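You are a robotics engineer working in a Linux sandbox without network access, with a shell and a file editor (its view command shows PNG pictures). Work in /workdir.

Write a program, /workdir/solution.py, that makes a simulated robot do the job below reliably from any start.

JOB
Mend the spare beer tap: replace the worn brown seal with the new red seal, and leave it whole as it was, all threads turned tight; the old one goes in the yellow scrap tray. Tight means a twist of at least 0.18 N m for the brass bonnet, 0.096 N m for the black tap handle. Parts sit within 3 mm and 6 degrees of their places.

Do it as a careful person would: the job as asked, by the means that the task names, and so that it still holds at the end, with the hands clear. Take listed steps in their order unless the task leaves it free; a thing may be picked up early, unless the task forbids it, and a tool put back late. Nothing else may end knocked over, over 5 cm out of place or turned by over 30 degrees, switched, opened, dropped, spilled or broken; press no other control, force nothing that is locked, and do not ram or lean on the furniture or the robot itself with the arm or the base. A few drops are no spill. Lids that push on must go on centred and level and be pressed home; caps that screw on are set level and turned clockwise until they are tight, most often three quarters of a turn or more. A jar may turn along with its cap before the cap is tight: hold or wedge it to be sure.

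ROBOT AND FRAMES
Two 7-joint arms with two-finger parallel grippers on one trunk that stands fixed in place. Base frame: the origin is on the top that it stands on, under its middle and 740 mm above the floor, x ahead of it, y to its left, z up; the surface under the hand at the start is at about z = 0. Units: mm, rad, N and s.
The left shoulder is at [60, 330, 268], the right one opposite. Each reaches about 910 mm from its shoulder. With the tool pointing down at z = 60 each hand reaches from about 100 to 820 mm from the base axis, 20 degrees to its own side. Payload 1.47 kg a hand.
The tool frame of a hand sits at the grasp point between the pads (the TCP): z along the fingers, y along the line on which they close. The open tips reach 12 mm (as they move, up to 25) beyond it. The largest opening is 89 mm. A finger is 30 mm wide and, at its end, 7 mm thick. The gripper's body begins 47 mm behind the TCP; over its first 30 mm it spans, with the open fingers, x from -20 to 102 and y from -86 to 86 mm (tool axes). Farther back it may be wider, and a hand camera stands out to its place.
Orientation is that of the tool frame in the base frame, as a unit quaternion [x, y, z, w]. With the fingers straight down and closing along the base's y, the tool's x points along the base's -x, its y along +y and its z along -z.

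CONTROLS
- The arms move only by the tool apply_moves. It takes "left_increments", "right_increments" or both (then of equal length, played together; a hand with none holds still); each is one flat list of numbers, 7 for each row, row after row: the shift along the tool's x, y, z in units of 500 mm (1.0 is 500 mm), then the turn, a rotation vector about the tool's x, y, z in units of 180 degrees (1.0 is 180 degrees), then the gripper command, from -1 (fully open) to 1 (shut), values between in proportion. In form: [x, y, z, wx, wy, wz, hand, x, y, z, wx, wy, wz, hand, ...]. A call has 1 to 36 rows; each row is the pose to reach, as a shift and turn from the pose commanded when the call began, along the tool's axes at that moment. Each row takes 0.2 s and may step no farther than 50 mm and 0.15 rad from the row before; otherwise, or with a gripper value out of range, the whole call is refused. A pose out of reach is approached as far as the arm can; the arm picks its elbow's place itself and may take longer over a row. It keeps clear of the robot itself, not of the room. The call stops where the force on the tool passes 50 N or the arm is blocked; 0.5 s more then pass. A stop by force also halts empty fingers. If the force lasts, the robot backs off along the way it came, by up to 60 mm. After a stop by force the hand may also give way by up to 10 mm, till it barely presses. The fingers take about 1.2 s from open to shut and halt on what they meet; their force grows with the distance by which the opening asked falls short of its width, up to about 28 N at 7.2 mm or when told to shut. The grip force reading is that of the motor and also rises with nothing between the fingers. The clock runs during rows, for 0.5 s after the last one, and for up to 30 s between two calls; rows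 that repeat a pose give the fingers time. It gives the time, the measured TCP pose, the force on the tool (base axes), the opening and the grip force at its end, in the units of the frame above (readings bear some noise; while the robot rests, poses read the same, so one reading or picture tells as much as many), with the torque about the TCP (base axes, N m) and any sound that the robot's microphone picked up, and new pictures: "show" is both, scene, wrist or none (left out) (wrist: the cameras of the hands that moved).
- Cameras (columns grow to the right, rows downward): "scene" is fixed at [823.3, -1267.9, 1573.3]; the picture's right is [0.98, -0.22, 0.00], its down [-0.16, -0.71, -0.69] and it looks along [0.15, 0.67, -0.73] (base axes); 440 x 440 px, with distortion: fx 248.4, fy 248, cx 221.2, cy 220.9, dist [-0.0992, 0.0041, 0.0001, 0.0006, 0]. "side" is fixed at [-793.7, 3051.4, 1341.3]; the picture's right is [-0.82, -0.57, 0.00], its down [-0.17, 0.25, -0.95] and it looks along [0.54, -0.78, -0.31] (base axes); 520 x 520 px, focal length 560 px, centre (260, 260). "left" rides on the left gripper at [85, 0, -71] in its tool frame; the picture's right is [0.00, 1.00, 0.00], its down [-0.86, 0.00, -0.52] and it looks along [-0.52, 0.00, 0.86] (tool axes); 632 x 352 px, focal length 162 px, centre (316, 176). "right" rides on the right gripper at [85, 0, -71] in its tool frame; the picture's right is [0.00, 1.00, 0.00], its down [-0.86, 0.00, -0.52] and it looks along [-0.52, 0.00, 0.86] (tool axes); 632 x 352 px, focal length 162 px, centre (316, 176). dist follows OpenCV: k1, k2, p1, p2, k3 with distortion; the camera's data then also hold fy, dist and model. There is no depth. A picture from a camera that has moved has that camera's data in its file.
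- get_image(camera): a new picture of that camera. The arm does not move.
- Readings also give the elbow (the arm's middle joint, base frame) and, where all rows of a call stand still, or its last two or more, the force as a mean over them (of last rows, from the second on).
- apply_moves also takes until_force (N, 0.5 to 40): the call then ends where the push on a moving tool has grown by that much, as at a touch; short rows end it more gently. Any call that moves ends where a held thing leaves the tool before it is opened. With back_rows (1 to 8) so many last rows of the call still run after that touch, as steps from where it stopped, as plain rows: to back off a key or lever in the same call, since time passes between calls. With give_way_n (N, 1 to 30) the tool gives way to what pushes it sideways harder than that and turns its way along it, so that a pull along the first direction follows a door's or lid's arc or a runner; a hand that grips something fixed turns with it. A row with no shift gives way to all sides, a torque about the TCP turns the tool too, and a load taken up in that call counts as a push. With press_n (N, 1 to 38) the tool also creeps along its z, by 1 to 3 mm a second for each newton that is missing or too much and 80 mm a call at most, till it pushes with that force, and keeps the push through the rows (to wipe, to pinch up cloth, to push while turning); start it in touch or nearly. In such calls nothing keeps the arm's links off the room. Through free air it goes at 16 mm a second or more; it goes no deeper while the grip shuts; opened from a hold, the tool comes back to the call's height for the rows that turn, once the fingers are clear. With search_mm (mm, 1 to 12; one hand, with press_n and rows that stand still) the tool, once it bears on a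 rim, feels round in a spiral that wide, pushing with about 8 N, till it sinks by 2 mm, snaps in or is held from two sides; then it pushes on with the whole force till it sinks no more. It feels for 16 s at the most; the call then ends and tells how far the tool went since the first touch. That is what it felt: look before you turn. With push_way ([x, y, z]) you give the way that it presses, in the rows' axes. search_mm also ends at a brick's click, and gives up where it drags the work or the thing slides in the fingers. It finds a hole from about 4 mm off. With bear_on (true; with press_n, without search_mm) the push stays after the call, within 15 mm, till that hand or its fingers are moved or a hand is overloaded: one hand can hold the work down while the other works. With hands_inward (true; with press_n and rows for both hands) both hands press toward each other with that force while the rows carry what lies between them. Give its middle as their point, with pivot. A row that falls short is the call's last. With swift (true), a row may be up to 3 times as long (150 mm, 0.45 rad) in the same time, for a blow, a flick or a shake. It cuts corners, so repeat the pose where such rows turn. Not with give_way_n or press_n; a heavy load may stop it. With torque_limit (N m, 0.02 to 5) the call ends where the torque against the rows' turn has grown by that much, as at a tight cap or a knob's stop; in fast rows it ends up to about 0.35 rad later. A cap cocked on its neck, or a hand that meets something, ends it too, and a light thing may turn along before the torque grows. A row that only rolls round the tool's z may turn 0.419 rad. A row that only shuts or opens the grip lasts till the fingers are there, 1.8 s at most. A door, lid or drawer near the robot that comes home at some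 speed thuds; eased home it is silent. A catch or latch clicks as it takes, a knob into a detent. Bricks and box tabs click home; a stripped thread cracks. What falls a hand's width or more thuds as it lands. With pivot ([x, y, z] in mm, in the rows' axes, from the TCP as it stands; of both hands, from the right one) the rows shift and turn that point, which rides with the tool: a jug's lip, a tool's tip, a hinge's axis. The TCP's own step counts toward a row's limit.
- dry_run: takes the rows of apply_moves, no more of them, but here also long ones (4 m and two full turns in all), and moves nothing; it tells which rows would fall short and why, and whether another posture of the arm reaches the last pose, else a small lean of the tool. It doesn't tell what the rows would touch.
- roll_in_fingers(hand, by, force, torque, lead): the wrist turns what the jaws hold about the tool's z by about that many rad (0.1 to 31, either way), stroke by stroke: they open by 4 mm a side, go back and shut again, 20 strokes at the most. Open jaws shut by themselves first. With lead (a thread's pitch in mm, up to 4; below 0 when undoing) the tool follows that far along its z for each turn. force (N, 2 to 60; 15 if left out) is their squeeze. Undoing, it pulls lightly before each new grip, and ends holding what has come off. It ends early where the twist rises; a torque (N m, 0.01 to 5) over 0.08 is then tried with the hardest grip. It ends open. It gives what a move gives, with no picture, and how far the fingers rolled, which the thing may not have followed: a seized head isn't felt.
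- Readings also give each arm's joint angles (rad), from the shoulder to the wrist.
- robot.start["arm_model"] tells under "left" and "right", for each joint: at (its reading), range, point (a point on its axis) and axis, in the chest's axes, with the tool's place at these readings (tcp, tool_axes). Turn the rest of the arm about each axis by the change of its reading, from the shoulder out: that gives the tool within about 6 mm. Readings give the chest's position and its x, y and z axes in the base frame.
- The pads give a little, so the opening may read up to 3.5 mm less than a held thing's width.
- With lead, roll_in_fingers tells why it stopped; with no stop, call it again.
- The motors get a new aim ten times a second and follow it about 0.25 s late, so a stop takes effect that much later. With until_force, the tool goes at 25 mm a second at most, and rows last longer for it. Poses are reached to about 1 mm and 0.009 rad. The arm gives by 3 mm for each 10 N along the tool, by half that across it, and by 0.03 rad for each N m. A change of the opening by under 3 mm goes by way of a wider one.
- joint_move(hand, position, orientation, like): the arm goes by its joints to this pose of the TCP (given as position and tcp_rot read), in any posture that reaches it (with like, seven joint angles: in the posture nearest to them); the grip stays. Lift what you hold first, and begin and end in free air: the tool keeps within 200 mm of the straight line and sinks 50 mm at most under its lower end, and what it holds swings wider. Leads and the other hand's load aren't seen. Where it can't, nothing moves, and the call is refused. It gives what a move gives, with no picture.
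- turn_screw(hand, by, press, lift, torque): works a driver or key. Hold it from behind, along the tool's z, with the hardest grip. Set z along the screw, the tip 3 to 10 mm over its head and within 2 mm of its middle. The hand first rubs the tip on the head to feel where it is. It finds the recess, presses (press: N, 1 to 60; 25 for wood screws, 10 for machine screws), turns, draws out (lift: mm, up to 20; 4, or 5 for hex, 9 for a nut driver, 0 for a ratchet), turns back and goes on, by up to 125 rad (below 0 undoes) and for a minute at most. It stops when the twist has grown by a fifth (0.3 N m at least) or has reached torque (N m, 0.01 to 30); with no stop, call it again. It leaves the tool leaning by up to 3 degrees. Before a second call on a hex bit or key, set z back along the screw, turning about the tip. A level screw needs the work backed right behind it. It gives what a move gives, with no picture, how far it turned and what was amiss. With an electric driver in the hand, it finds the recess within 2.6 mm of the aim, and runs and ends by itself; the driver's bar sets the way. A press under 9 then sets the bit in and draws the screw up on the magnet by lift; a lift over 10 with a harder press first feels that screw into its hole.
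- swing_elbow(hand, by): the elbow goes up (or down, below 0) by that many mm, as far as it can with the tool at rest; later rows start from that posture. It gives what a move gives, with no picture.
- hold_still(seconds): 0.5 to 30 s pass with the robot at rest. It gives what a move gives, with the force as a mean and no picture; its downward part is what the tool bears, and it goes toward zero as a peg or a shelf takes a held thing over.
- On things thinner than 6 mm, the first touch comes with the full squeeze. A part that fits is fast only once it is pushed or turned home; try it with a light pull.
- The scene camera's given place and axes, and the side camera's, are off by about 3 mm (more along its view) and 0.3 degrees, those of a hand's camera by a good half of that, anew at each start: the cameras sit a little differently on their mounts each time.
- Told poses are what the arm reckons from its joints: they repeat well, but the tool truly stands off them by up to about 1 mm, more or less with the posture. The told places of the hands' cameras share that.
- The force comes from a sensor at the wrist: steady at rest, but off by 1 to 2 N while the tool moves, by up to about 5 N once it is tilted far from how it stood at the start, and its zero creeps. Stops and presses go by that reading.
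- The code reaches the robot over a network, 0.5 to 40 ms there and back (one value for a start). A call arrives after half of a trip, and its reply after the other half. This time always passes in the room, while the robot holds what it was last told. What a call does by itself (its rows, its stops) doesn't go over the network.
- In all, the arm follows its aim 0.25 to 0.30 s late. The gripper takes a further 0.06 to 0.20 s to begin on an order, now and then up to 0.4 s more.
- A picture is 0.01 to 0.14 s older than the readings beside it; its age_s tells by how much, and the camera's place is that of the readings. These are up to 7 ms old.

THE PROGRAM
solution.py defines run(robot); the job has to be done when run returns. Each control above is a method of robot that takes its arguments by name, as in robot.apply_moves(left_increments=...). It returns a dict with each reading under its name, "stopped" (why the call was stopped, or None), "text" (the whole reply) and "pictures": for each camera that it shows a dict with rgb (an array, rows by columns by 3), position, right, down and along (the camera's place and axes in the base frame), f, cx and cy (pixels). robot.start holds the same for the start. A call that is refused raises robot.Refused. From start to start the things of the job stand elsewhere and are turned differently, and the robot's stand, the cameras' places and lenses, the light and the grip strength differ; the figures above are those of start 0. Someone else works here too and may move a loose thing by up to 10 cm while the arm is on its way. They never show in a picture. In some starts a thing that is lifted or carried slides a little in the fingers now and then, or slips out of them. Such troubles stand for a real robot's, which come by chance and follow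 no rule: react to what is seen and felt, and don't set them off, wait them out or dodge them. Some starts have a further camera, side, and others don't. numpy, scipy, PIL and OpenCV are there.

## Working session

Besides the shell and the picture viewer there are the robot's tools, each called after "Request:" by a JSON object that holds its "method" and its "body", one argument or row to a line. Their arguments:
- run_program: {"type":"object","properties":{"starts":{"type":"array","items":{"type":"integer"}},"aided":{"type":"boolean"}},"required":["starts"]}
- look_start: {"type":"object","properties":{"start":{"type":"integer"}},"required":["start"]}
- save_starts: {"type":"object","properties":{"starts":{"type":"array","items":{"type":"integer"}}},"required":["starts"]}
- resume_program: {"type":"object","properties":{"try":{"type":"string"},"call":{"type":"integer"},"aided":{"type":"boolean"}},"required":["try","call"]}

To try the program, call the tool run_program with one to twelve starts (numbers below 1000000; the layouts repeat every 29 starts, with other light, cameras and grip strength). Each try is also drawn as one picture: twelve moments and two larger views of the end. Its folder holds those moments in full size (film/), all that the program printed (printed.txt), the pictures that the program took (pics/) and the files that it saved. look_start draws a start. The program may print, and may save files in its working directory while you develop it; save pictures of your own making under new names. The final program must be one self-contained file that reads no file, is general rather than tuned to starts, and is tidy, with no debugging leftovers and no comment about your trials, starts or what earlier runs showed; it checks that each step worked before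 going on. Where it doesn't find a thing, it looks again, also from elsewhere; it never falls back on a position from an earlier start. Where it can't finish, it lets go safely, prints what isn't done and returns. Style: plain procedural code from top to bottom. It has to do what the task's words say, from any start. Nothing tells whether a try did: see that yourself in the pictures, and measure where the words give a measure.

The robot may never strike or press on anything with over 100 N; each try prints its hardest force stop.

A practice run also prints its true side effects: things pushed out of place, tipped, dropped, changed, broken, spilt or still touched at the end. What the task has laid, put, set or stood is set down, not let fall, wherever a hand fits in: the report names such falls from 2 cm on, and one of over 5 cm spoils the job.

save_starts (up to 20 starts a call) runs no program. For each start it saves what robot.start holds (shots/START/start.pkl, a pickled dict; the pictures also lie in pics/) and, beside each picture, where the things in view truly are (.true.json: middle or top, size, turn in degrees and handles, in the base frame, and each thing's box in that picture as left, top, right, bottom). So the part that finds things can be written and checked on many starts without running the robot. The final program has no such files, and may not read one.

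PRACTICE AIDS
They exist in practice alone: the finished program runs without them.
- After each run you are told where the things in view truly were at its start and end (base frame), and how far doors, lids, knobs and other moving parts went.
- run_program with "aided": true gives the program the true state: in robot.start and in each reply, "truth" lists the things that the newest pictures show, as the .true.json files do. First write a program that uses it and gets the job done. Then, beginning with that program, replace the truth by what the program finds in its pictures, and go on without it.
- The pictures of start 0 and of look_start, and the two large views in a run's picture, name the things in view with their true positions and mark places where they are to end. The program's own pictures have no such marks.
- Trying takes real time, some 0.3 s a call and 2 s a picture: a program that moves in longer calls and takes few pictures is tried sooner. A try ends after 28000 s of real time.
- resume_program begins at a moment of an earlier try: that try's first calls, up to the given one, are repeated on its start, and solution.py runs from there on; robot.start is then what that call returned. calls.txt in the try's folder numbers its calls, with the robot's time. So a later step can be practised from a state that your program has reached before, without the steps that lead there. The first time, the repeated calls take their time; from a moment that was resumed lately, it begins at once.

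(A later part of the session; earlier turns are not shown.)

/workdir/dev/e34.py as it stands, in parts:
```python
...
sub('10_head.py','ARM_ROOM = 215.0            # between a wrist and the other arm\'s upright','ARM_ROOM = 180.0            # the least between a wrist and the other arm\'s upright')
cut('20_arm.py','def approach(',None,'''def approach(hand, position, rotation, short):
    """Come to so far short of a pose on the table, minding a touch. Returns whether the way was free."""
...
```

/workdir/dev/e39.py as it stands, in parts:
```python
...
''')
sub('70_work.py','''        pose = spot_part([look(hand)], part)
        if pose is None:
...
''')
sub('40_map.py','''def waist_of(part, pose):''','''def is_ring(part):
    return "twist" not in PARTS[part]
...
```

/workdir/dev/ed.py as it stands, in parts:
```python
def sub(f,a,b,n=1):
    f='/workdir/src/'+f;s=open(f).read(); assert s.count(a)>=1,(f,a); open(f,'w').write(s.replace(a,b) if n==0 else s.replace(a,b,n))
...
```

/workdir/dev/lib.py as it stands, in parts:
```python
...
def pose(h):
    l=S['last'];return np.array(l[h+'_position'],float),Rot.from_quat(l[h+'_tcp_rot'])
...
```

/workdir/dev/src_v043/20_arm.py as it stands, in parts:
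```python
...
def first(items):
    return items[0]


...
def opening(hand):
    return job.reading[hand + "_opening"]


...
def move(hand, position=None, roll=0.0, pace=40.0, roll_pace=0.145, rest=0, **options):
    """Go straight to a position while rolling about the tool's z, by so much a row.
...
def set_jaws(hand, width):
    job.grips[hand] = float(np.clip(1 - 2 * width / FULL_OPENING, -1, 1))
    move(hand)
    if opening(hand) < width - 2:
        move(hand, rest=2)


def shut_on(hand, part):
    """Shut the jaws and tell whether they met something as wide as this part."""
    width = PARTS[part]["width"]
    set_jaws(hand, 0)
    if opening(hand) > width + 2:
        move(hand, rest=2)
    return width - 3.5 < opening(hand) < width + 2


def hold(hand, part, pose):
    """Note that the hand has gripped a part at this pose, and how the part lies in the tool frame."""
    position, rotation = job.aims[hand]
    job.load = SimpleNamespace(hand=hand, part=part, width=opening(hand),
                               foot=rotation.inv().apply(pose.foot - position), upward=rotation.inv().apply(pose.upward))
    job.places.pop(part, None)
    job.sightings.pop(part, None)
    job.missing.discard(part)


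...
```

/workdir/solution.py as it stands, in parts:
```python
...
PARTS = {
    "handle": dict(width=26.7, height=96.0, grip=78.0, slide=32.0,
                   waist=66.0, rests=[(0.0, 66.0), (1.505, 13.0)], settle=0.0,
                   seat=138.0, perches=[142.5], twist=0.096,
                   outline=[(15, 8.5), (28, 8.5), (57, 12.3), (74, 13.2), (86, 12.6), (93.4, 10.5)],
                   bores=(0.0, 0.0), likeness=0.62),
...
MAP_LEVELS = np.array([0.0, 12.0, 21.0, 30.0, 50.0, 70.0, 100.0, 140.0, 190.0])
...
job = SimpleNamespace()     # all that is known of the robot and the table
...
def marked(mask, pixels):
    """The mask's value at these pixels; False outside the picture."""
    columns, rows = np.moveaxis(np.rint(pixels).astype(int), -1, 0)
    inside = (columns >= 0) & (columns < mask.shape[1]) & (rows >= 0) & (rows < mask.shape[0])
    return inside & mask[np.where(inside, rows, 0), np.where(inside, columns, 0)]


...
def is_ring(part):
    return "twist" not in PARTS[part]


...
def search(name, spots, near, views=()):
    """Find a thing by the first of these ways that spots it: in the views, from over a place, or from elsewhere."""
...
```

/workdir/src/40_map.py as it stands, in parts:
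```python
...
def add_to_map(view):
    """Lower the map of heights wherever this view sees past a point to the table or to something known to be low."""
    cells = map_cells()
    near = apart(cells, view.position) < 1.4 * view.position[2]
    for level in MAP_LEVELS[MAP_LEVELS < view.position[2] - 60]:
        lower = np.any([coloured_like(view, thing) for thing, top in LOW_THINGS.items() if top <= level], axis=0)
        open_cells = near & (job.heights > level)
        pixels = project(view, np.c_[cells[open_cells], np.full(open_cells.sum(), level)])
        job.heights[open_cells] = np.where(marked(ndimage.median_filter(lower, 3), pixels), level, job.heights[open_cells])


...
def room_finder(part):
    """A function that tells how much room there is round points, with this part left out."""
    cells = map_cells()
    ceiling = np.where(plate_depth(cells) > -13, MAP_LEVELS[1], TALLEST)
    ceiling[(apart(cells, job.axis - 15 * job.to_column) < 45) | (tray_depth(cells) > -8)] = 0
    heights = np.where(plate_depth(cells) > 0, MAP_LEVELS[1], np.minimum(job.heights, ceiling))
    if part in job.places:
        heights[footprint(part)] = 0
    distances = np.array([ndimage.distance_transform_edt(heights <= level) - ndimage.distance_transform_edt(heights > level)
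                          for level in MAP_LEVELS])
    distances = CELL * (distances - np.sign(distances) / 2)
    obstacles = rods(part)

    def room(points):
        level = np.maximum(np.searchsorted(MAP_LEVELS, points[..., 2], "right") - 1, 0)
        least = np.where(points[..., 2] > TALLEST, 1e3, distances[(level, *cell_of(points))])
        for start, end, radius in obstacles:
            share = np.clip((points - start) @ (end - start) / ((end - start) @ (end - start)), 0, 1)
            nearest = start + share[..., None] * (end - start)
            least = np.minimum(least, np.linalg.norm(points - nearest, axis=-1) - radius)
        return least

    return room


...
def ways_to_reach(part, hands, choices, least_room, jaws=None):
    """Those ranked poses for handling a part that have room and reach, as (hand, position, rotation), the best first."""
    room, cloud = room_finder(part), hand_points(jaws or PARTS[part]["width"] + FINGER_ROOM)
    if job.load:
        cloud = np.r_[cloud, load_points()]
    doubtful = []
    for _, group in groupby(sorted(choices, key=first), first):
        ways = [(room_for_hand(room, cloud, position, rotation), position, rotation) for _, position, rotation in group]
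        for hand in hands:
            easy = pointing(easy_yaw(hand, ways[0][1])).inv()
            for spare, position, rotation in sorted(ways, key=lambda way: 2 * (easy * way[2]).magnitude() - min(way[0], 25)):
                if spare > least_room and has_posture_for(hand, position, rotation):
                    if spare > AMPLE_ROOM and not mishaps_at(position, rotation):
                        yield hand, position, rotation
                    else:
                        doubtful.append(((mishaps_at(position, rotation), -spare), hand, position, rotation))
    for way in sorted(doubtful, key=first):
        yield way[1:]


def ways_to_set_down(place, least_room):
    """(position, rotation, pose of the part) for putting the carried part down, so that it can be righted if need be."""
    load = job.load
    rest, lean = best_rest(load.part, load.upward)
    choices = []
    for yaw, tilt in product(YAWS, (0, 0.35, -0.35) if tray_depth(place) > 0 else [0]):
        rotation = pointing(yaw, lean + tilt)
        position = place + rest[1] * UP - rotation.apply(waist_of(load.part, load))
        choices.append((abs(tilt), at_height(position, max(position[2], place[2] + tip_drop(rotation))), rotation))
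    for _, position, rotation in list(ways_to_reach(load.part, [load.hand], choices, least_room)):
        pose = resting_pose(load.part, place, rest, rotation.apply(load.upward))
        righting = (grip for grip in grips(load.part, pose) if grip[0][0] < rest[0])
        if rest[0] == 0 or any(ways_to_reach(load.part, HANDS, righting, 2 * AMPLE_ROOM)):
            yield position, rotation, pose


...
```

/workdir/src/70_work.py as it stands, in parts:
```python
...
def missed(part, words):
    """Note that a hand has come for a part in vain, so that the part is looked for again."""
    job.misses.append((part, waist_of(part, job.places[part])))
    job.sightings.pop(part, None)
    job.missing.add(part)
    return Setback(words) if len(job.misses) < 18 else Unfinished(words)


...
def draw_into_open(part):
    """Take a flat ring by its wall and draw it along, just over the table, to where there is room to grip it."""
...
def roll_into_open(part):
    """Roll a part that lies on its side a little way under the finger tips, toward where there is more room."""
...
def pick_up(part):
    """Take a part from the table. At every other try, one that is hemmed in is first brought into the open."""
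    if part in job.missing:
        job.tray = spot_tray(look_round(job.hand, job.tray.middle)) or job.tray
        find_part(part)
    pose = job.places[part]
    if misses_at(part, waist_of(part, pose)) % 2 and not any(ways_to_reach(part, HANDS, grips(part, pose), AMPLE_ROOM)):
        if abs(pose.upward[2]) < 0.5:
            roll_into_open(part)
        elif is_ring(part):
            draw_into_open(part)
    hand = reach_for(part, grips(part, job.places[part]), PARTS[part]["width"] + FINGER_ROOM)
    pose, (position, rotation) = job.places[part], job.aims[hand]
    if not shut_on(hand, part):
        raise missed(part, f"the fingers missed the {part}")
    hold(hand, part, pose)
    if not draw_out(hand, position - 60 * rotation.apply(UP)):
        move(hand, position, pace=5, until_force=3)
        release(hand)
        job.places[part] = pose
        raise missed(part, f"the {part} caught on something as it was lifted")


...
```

```bash
cd /workdir/dev; cat ed.py; cat > e40.py <<'E'
from ed import *
sub('20_arm.py','''def shut_on(hand, part):
    """Shut the jaws and tell whether they met something as wide as this part."""
    width = PARTS[part]["width"]
    set_jaws(hand, 0)
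    if opening(hand) > width + 2:
        move(hand, rest=2)
    return width - 3.5 < opening(hand) < width + 2
''','''def shut_on(hand, part, excess=2.0):
    """Shut the jaws and tell whether they met something as wide as this part, or by less than excess wider."""
    width = PARTS[part]["width"]
    set_jaws(hand, 0)
    if opening(hand) > width + excess:
        move(hand, rest=2)
    return width - 3.5 < opening(hand) <= width + excess
''')
sub('70_work.py','''    if not shut_on(hand, part):
        raise missed(part, f"the fingers missed the {part}")''','''    if not shut_on(hand, part, excess=1.0):
        raise missed(part, f"the fingers did not shut on the {part} alone")''')
sub('70_work.py','''        if abs(pose.upward[2]) < 0.5:
            roll_into_open(part)
        elif is_ring(part):
            draw_into_open(part)
''','''        on_side = abs(pose.upward[2]) < 0.5
        if on_side and not is_ring(part):
            roll_into_open(part)
        elif is_ring(part) and not on_side:
            draw_into_open(part)
''')
E
python3 e40.py; cd ..; dev/mk.sh final; python3 -m pyflakes solution.py 2>&1 | head; python3 - <<'E'
import ast,re,collections
s=open('/workdir/solution.py').read();t=ast.parse(s)
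names=[n.name for n in t.body if isinstance(n,(ast.FunctionDef,ast.ClassDef))]+[x.id for n in t.body if isinstance(n,ast.Assign) for x in n.targets]
for n in names+['namedtuple','partial','groupby','islice','product','optimize','ndimage']:
    if len(re.findall(r'\b'+n+r'\b',s))<2: print('unused',n)
print('long',[ (i+1,len(l)) for i,l in enumerate(s.split('\n')) if len(l)>120])
print([l for l in s.split('\n') if re.search(r'truth|open\(|pickle|trial|debug|start \d|TODO',l)])
E
```

```text
def sub(f,a,b,n=1):
    f='/workdir/src/'+f;s=open(f).read(); assert s.count(a)>=1,(f,a); open(f,'w').write(s.replace(a,b) if n==0 else s.replace(a,b,n))
def cut(f,a,b,new):
    f='/workdir/src/'+f;s=open(f).read(); i=s.index(a); j=s.index(b,i) if b else len(s); open(f,'w').write(s[:i]+new+s[j:])
1587 solution.py
python3.13: No module named pyflakes
long [(285, 121), (641, 123), (694, 124), (808, 121), (817, 125), (828, 121)]
['def draw_into_open(part):', 'def roll_into_open(part):', '            roll_into_open(part)', '            draw_into_open(part)']
```

```bash
cd /workdir/dev; cat > e41.py <<'E'
from ed import *
sub('20_arm.py','''    job.load = SimpleNamespace(hand=hand, part=part, width=opening(hand),
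                               foot=rotation.inv().apply(pose.foot - position), upward=rotation.inv().apply(pose.upward))
''','''    foot, upward = rotation.inv().apply([pose.foot - position, pose.upward])
    job.load = SimpleNamespace(hand=hand, part=part, width=opening(hand), foot=foot, upward=upward)
''')
sub('40_map.py','''        job.heights[open_cells] = np.where(marked(ndimage.median_filter(lower, 3), pixels), level, job.heights[open_cells])
''','''        seen_past = marked(ndimage.median_filter(lower, 3), pixels)
        job.heights[open_cells] = np.where(seen_past, level, job.heights[open_cells])
''')
sub('40_map.py','''    distances = np.array([ndimage.distance_transform_edt(heights <= level) - ndimage.distance_transform_edt(heights > level)
                          for level in MAP_LEVELS])
''','''    distances = np.array([ndimage.distance_transform_edt(free) - ndimage.distance_transform_edt(~free)
                          for free in heights <= MAP_LEVELS[:, None, None]])
''')
sub('40_map.py','''"""Those ranked poses for handling a part that have room and reach, as (hand, position, rotation), the best first."""''','''"""The ranked poses for handling a part that have room and reach, as (hand, position, rotation), best first."""''')
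sub('40_map.py','''            for spare, position, rotation in sorted(ways, key=lambda way: 2 * (easy * way[2]).magnitude() - min(way[0], 25)):
''','''            ordered = sorted(ways, key=lambda way: 2 * (easy * way[2]).magnitude() - min(way[0], 25))
            for spare, position, rotation in ordered:
''')
sub('40_map.py','''"""(position, rotation, pose of the part) for putting the carried part down, so that it can be righted if need be."""''','''"""(position, rotation, the part's pose) for putting the carried part down upright, or so that it can be righted."""''')
E
python3 e41.py; cd ..; dev/mk.sh final; awk 'length>120{print NR,length}' solution.py; cp solution.py dev/solution_v050.py; rm -rf dev/src_v050; cp -r src dev/src_v050
```

```text
1589 solution.py
```

Request:
{"method": "run_program", "body": {
  "starts": [204,205,206,207,208,209,210,211,212,213,214,215]
}}

```text
start 204: the program ran to its end; ended at 697 s after 401 calls; force stops 0; side effects: none; picture: runs/050_start204/film.png
truly, at the start (base frame, mm): new red seal middle [328.0, 114.0, 4.0], turned 89.0 degrees; brass bonnet middle [330.0, -110.0, 114.0], turned -90.0 degrees; black tap handle middle [330.0, -110.0, 186.0], turned -90.0 degrees; scrap tray top [476.0, 43.0, 4.0], turned -66.0 degrees
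truly, at the end (base frame, mm): brass bonnet middle [330.0, -110.0, 114.0], turned -50.0 degrees; black tap handle middle [330.0, -110.0, 186.0], turned -30.0 degrees; worn brown seal middle [479.0, 42.0, 8.0], turned -76.0 degrees; scrap tray top [476.0, 42.0, 4.0], turned -66.0 degrees; clear globe middle [230.0, -710.0, 46.0], turned -90.0 degrees; silver top ring middle [40.0, -710.0, 6.0], turned -90.0 degrees; red vendor lid middle [230.0, -885.0, 16.0], turned -90.0 degrees; pulp egg flat middle [320.0, 730.0, 9.0], turned -90.0 degrees; peanut vendor leaflet middle [459.0, -800.0, 133.0], turned -90.0 degrees; boiled egg middle [388.0, 696.0, 35.0], turned -90.0 degrees; black gasket middle [40.0, -885.0, 4.0], turned -90.0 degrees
The bonnet is tight: it bore 0.39 N m.
The handle is tight: it bore 0.37 N m.
The tap is mended.

start 205: the program ran to its end; ended at 729 s after 411 calls; force stops 0; side effects: none; picture: runs/050_start205/film.png
truly, at the start (base frame, mm): new red seal middle [394.0, 39.0, 4.0], turned 112.0 degrees; brass bonnet middle [280.0, -60.0, 114.0], turned -90.0 degrees; black tap handle middle [280.0, -60.0, 186.0], turned -90.0 degrees; scrap tray top [223.0, 78.0, 4.0], turned -56.0 degrees; beer tap leaflet middle [530.0, -272.0, 133.0], turned -90.0 degrees; peg board middle [210.0, -235.0, 10.0], turned -90.0 degrees
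truly, at the end (base frame, mm): brass bonnet middle [280.0, -60.0, 114.0], turned -51.0 degrees; black tap handle middle [280.0, -60.0, 186.0], turned -15.0 degrees; worn brown seal middle [226.0, 76.0, 8.0], turned -60.0 degrees; scrap tray top [223.0, 78.0, 4.0], turned -56.0 degrees; clear globe middle [180.0, -660.0, 46.0], turned -90.0 degrees; red vendor lid middle [180.0, -835.0, 16.0], turned -90.0 degrees; peanut vendor leaflet middle [409.0, -750.0, 133.0], turned -90.0 degrees; pulp egg flat middle [270.0, 780.0, 9.0], turned -90.0 degrees; silver top ring middle [-10.0, -660.0, 6.0], turned -90.0 degrees; black gasket middle [-10.0, -835.0, 4.0], turned -90.0 degrees
Trying again: the new seal does not lie as it was last seen.
The bonnet is tight: it bore 0.39 N m.
The handle is tight: it bore 0.41 N m.
The tap is mended.

start 206: the program ran to its end; ended at 698 s after 387 calls; force stops 0; side effects: none; picture: runs/050_start206/film.png
truly, at the start (base frame, mm): new red seal middle [247.0, 132.0, 4.0], turned 33.0 degrees; brass bonnet middle [330.0, 40.0, 114.0], turned -90.0 degrees; black tap handle middle [330.0, 40.0, 186.0], turned -90.0 degrees; scrap tray top [396.0, 200.0, 4.0], turned 104.0 degrees; beer tap leaflet middle [594.0, -175.0, 133.0], turned -86.0 degrees
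truly, at the end (base frame, mm): brass bonnet middle [330.0, 40.0, 114.0], turned -47.0 degrees; black tap handle middle [330.0, 40.0, 186.0], turned -29.0 degrees; worn brown seal middle [398.0, 202.0, 8.0], turned -76.0 degrees; scrap tray top [396.0, 200.0, 4.0], turned 104.0 degrees; blue salt shaker middle [230.0, 755.0, 32.0], turned -90.0 degrees; red vendor lid middle [230.0, -735.0, 16.0], turned -90.0 degrees; clear globe middle [230.0, -560.0, 46.0], turned -90.0 degrees; black gasket middle [40.0, -735.0, 4.0], turned -90.0 degrees; boiled egg middle [388.0, 846.0, 35.0], turned -90.0 degrees; peanut vendor leaflet middle [459.0, -650.0, 133.0], turned -90.0 degrees; pulp egg flat middle [320.0, 880.0, 9.0], turned -90.0 degrees
The bonnet is tight: it bore 0.38 N m.
The handle is tight: it bore 0.22 N m.
The tap is mended.

start 207: the program ran to its end; ended at 735 s after 412 calls; force stops 0; side effects: none; picture: runs/050_start207/film.png
truly, at the start (base frame, mm): new red seal middle [278.0, 55.0, 4.0], turned -3.0 degrees; brass bonnet middle [280.0, -10.0, 114.0], turned -90.0 degrees; black tap handle middle [280.0, -10.0, 186.0], turned -90.0 degrees; scrap tray top [166.0, 11.0, 4.0], turned -169.0 degrees
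truly, at the end (base frame, mm): new red seal middle [280.0, -10.0, 112.0], turned -109.0 degrees; brass bonnet middle [280.0, -10.0, 114.0], turned 165.0 degrees; black tap handle middle [280.0, -10.0, 186.0], turned -29.0 degrees; scrap tray top [166.0, 11.0, 4.0], turned -169.0 degrees; blue salt shaker middle [180.0, 705.0, 32.0], turned -90.0 degrees; clear globe middle [180.0, -610.0, 46.0], turned -90.0 degrees; red vendor lid middle [180.0, -785.0, 16.0], turned -90.0 degrees; peanut vendor leaflet middle [409.0, -700.0, 133.0], turned -90.0 degrees; boiled egg middle [338.0, 796.0, 35.0], turned -90.0 degrees; pulp egg flat middle [270.0, 830.0, 9.0], turned -90.0 degrees; black gasket middle [-10.0, -785.0, 4.0], turned -90.0 degrees; silver top ring middle [-10.0, -610.0, 6.0], turned -90.0 degrees
Trying again: the bonnet slipped out of the fingers.
The bonnet is tight: it bore 0.44 N m.
The handle is tight: it bore 0.20 N m.
The tap is mended.

start 208: the program ran to its end; ended at 715 s after 408 calls; force stops 0; side effects: none; picture: runs/050_start208/film.png
truly, at the start (base frame, mm): new red seal middle [391.0, 47.0, 4.0], turned -45.0 degrees; brass bonnet middle [330.0, -60.0, 114.0], turned -90.0 degrees; black tap handle middle [330.0, -60.0, 186.0], turned -90.0 degrees; scrap tray top [497.0, 93.0, 4.0], turned -87.0 degrees
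truly, at the end (base frame, mm): brass bonnet middle [330.0, -60.0, 114.0], turned -41.0 degrees; black tap handle middle [330.0, -60.0, 186.0], turned -31.0 degrees; worn brown seal middle [501.0, 95.0, 8.0], turned -90.0 degrees; scrap tray top [497.0, 93.0, 4.0], turned -87.0 degrees; clear globe middle [230.0, -660.0, 46.0], turned -90.0 degrees; blue salt shaker middle [230.0, 655.0, 32.0], turned -90.0 degrees; red vendor lid middle [230.0, -835.0, 16.0], turned -90.0 degrees; silver top ring middle [40.0, -660.0, 6.0], turned -90.0 degrees; black gasket middle [40.0, -835.0, 4.0], turned -90.0 degrees; pulp egg flat middle [320.0, 780.0, 9.0], turned -90.0 degrees; boiled egg middle [388.0, 746.0, 35.0], turned -90.0 degrees; peanut vendor leaflet middle [459.0, -750.0, 133.0], turned -90.0 degrees
The bonnet is tight: it bore 0.39 N m.
The handle is tight: it bore 0.26 N m.
The tap is mended.

start 209: the program ran to its end; ended at 694 s after 381 calls; force stops 0; side effects: none; picture: runs/050_start209/film.png
truly, at the start (base frame, mm): new red seal middle [358.0, 237.0, 4.0], turned -6.0 degrees; brass bonnet middle [330.0, 90.0, 114.0], turned -90.0 degrees; black tap handle middle [330.0, 90.0, 186.0], turned -90.0 degrees; scrap tray top [207.0, 93.0, 4.0], turned -92.0 degrees; beer tap leaflet middle [531.0, -95.0, 133.0], turned -100.0 degrees; peg board middle [260.0, -85.0, 10.0], turned -90.0 degrees; yellow scrap tray middle [207.0, 93.0, 13.0], turned -92.0 degrees; brass salt holder middle [230.0, 395.0, 18.0], turned -90.0 degrees
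truly, at the end (base frame, mm): brass bonnet middle [330.0, 90.0, 114.0], turned -47.0 degrees; black tap handle middle [330.0, 90.0, 186.0], turned -31.0 degrees; worn brown seal middle [207.0, 92.0, 8.0], turned 65.0 degrees; scrap tray top [207.0, 93.0, 4.0], turned -92.0 degrees; blue salt shaker middle [230.0, 805.0, 32.0], turned -90.0 degrees; red vendor lid middle [230.0, -685.0, 16.0], turned -90.0 degrees; black gasket middle [40.0, -685.0, 4.0], turned -90.0 degrees; clear globe middle [230.0, -510.0, 46.0], turned -90.0 degrees; egg stand foot middle [350.0, 670.0, 65.0], turned -90.0 degrees
The bonnet is tight: it bore 0.39 N m.
The handle is tight: it bore 0.24 N m.
The tap is mended.

start 210: the program ran to its end; ended at 756 s after 433 calls; force stops 0; side effects: none; picture: runs/050_start210/film.png
truly, at the start (base frame, mm): new red seal middle [290.0, 88.0, 4.0], turned -5.0 degrees; brass bonnet middle [330.0, 40.0, 114.0], turned -90.0 degrees; black tap handle middle [330.0, 40.0, 186.0], turned -90.0 degrees; scrap tray top [444.0, 181.0, 4.0], turned 111.0 degrees; beer tap leaflet middle [593.0, -134.0, 133.0], turned -88.0 degrees; peg board middle [260.0, -135.0, 10.0], turned -90.0 degrees
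truly, at the end (base frame, mm): brass bonnet middle [330.0, 40.0, 114.0], turned -43.0 degrees; black tap handle middle [330.0, 40.0, 186.0], turned -29.0 degrees; worn brown seal middle [442.0, 176.0, 8.0], turned -79.0 degrees; scrap tray top [444.0, 181.0, 4.0], turned 111.0 degrees; blue salt shaker middle [230.0, 755.0, 32.0], turned -90.0 degrees; red vendor lid middle [230.0, -735.0, 16.0], turned -90.0 degrees; clear globe middle [230.0, -560.0, 46.0], turned -90.0 degrees; black gasket middle [40.0, -735.0, 4.0], turned -90.0 degrees; boiled egg middle [388.0, 846.0, 35.0], turned -90.0 degrees; peanut vendor leaflet middle [459.0, -650.0, 133.0], turned -90.0 degrees; pulp egg flat middle [320.0, 880.0, 9.0], turned -90.0 degrees
Trying again: the new seal needs a better grip for the tap.
The bonnet is tight: it bore 0.37 N m.
The handle is tight: it bore 0.26 N m.
The tap is mended.

start 211: the program ran to its end; ended at 1102 s after 638 calls; force stops 0; side effects: none; picture: runs/050_start211/film.png
truly, at the start (base frame, mm): new red seal middle [180.0, 133.0, 4.0], turned -93.0 degrees; brass bonnet middle [280.0, 90.0, 114.0], turned -90.0 degrees; black tap handle middle [280.0, 90.0, 186.0], turned -90.0 degrees; scrap tray top [376.0, 277.0, 4.0], turned 138.0 degrees; beer tap leaflet middle [546.0, -81.0, 133.0], turned -89.0 degrees
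truly, at the end (base frame, mm): brass bonnet middle [280.0, 90.0, 114.0], turned 37.0 degrees; black tap handle middle [280.0, 90.0, 186.0], turned -31.0 degrees; worn brown seal middle [379.0, 275.0, 8.0], turned -26.0 degrees; scrap tray top [376.0, 277.0, 4.0], turned 138.0 degrees; blue salt shaker middle [180.0, 805.0, 32.0], turned -90.0 degrees; red vendor lid middle [180.0, -685.0, 16.0], turned -90.0 degrees; egg stand foot middle [300.0, 670.0, 65.0], turned -90.0 degrees; peanut vendor leaflet middle [409.0, -600.0, 133.0], turned -90.0 degrees; clear globe middle [180.0, -510.0, 46.0], turned -90.0 degrees; boiled egg middle [338.0, 896.0, 35.0], turned -90.0 degrees; black gasket middle [-10.0, -685.0, 4.0], turned -90.0 degrees; pulp egg flat middle [270.0, 930.0, 9.0], turned -90.0 degrees
Trying again: the new seal needs a better grip for the tap.
Trying again: the right hand could not reach.
Trying again: the new seal does not lie as it was last seen.
Trying again: no hand could get at the new seal.
Trying again: the new seal needs a better grip for the tap.
Trying again: the bonnet slipped out of the fingers.
The bonnet is tight: it bore 0.36 N m.
The handle is tight: it bore 0.46 N m.
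The tap is mended.

start 212: the program ran to its end; ended at 761 s after 434 calls; force stops 0; side effects: none; picture: runs/050_start212/film.png
truly, at the start (base frame, mm): new red seal middle [173.0, -23.0, 4.0], turned -145.0 degrees; brass bonnet middle [280.0, -10.0, 114.0], turned -90.0 degrees; black tap handle middle [280.0, -10.0, 186.0], turned -90.0 degrees; scrap tray top [260.0, 135.0, 4.0], turned 59.0 degrees; beer tap leaflet middle [529.0, -201.0, 133.0], turned -92.0 degrees; yellow scrap tray middle [260.0, 135.0, 13.0], turned 59.0 degrees
truly, at the end (base frame, mm): brass bonnet middle [280.0, -10.0, 114.0], turned -47.0 degrees; black tap handle middle [280.0, -10.0, 186.0], turned -31.0 degrees; worn brown seal middle [263.0, 134.0, 8.0], turned -119.0 degrees; scrap tray top [260.0, 135.0, 4.0], turned 59.0 degrees; blue salt shaker middle [180.0, 705.0, 32.0], turned -90.0 degrees; clear globe middle [180.0, -610.0, 46.0], turned -90.0 degrees; red vendor lid middle [180.0, -785.0, 16.0], turned -90.0 degrees; peanut vendor leaflet middle [409.0, -700.0, 133.0], turned -90.0 degrees; pulp egg flat middle [270.0, 830.0, 9.0], turned -90.0 degrees; black gasket middle [-10.0, -785.0, 4.0], turned -90.0 degrees; silver top ring middle [-10.0, -610.0, 6.0], turned -90.0 degrees
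Trying again: the new seal does not lie as it was last seen.
Trying again: the new seal needs a better grip for the tap.
The bonnet is tight: it bore 0.40 N m.
The handle is tight: it bore 0.36 N m.
The tap is mended.

start 213: the program ran to its end; ended at 758 s after 424 calls; force stops 0; side effects: none; picture: runs/050_start213/film.png
truly, at the start (base frame, mm): new red seal middle [320.0, -10.0, 4.0], turned 10.0 degrees; brass bonnet middle [330.0, 40.0, 114.0], turned -90.0 degrees; black tap handle middle [330.0, 40.0, 186.0], turned -90.0 degrees; scrap tray top [307.0, 124.0, 4.0], turned -141.0 degrees; beer tap leaflet middle [543.0, -197.0, 133.0], turned -101.0 degrees
truly, at the end (base frame, mm): new red seal middle [330.0, 40.0, 112.0], turned -33.0 degrees; white lever washer middle [330.0, 40.0, 120.0], turned -90.0 degrees; brass bonnet middle [330.0, 40.0, 114.0], turned -43.0 degrees; black tap handle middle [330.0, 40.0, 186.0], turned -30.0 degrees; worn brown seal middle [311.0, 128.0, 8.0], turned 28.0 degrees; scrap tray top [307.0, 124.0, 4.0], turned -141.0 degrees; blue salt shaker middle [230.0, 755.0, 32.0], turned -90.0 degrees; red vendor lid middle [230.0, -735.0, 16.0], turned -90.0 degrees; clear globe middle [230.0, -560.0, 46.0], turned -90.0 degrees; black gasket middle [40.0, -735.0, 4.0], turned -90.0 degrees; peanut vendor leaflet middle [459.0, -650.0, 133.0], turned -90.0 degrees; pulp egg flat middle [320.0, 880.0, 9.0], turned -90.0 degrees
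Trying again: the new seal needs a better grip for the tap.
The bonnet is tight: it bore 0.39 N m.
The handle is tight: it bore 0.22 N m.
The tap is mended.

start 214: the program ran to its end; ended at 707 s after 388 calls; force stops 0; side effects: none; picture: runs/050_start214/film.png
truly, at the start (base frame, mm): new red seal middle [355.0, 165.0, 4.0], turned -168.0 degrees; brass bonnet middle [330.0, 40.0, 114.0], turned -90.0 degrees; black tap handle middle [330.0, 40.0, 186.0], turned -90.0 degrees; scrap tray top [490.0, 163.0, 4.0], turned -124.0 degrees
truly, at the end (base frame, mm): brass bonnet middle [330.0, 40.0, 114.0], turned -44.0 degrees; black tap handle middle [330.0, 40.0, 186.0], turned -26.0 degrees; worn brown seal middle [488.0, 163.0, 8.0], turned -137.0 degrees; scrap tray top [491.0, 163.0, 4.0], turned -124.0 degrees; blue salt shaker middle [230.0, 755.0, 32.0], turned -90.0 degrees; red vendor lid middle [230.0, -735.0, 16.0], turned -90.0 degrees; clear globe middle [230.0, -560.0, 46.0], turned -90.0 degrees; black gasket middle [40.0, -735.0, 4.0], turned -90.0 degrees; boiled egg middle [388.0, 846.0, 35.0], turned -90.0 degrees; peanut vendor leaflet middle [459.0, -650.0, 133.0], turned -90.0 degrees; pulp egg flat middle [320.0, 880.0, 9.0], turned -90.0 degrees
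The bonnet is tight: it bore 0.39 N m.
The handle is tight: it bore 0.40 N m.
The tap is mended.

start 215: the program ran to its end; ended at 876 s after 499 calls; force stops 0; side effects: none; picture: runs/050_start215/film.png
truly, at the start (base frame, mm): new red seal middle [214.0, -336.0, 4.0], turned -26.0 degrees; brass bonnet middle [330.0, -410.0, 114.0], turned -90.0 degrees; black tap handle middle [330.0, -410.0, 186.0], turned -90.0 degrees; scrap tray top [408.0, -230.0, 4.0], turned -175.0 degrees; egg carrier middle [380.0, -40.0, 9.0], turned -90.0 degrees; long black stem middle [230.0, -30.0, 23.0], turned -90.0 degrees; short brass stem middle [230.0, 35.0, 17.0], turned -90.0 degrees; egg stand leaflet middle [619.0, 170.0, 133.0], turned -90.0 degrees; brass salt holder middle [230.0, -105.0, 18.0], turned -90.0 degrees; egg stand foot middle [350.0, 170.0, 65.0], turned -90.0 degrees
truly, at the end (base frame, mm): new red seal middle [330.0, -410.0, 112.0], turned 15.0 degrees; brass bonnet middle [330.0, -410.0, 114.0], turned 37.0 degrees; black tap handle middle [330.0, -410.0, 186.0], turned -30.0 degrees; scrap tray top [408.0, -230.0, 4.0], turned -175.0 degrees; peg board middle [260.0, -585.0, 10.0], turned -90.0 degrees; clear globe middle [230.0, -1010.0, 46.0], turned -90.0 degrees
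Trying again: the bonnet slipped out of the fingers.
Trying again: the bonnet slipped out of the fingers.
Trying again: the new seal needs a better grip for the tap.
Trying again: the new seal slipped out of the fingers.
Trying again: the new seal needs a better grip for the tap.
The bonnet is tight: it bore 0.38 N m.
The handle is tight: it bore 0.36 N m.
The tap is mended.
```

```bash
cd /workdir/dev; cat ends.py; python3 ends.py '050_*' e050.png; ls ../runs/050_start207 ../runs/050_start207/film
```

```text
# tray and tap as the program's last pictures show them
from off import *
ims=[]
for d in allruns(sys.argv[1]):
    s=int(d.split('start')[1]);T=truth(s%29);tray=np.array((T['scrap tray'].get('centre') or T['scrap tray']['top']),float);tap=np.array(T['brass bonnet']['centre'],float)
    best=[]
    for f in sorted(glob.glob(d+'/pics/*.png'),key=lambda f:int(f.split('/')[-1].split('_')[0]))[-4:]:
        c=json.load(open(f[:-3]+'json'));A=np.array([c['right'],c['down'],c['along']]);l=A@(tray-c['position']);px=np.array([c['cx'],c['cy']])+c['f']*l[:2]/l[2]
        best.append((-np.linalg.norm((tap-c['position'])[:2]),f,px))
    _,f,px=min(best,key=lambda b:b[0]);im=cv2.resize(cv2.getRectSubPix(cv2.imread(f),(100,100),tuple(map(float,px))),(200,200),interpolation=cv2.INTER_CUBIC)
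    cv2.putText(im,str(s),(2,16),0,.6,(255,255,255),2);ims.append(im)
while len(ims)%6: ims.append(ims[0]*0)
cv2.imwrite('/workdir/view/'+sys.argv[2],np.vstack([np.hstack(ims[i:i+6]) for i in range(0,len(ims),6)]))
../runs/050_start207:
calls.txt
film
film.png
pics
printed.txt
solution.py

../runs/050_start207/film:
00_0s.png
01_28s.png
02_69s.png
03_101s.png
04_131s.png
05_163s.png
06_241s.png
07_301s.png
08_373s.png
09_468s.png
10_650s.png
11_735s.png
```

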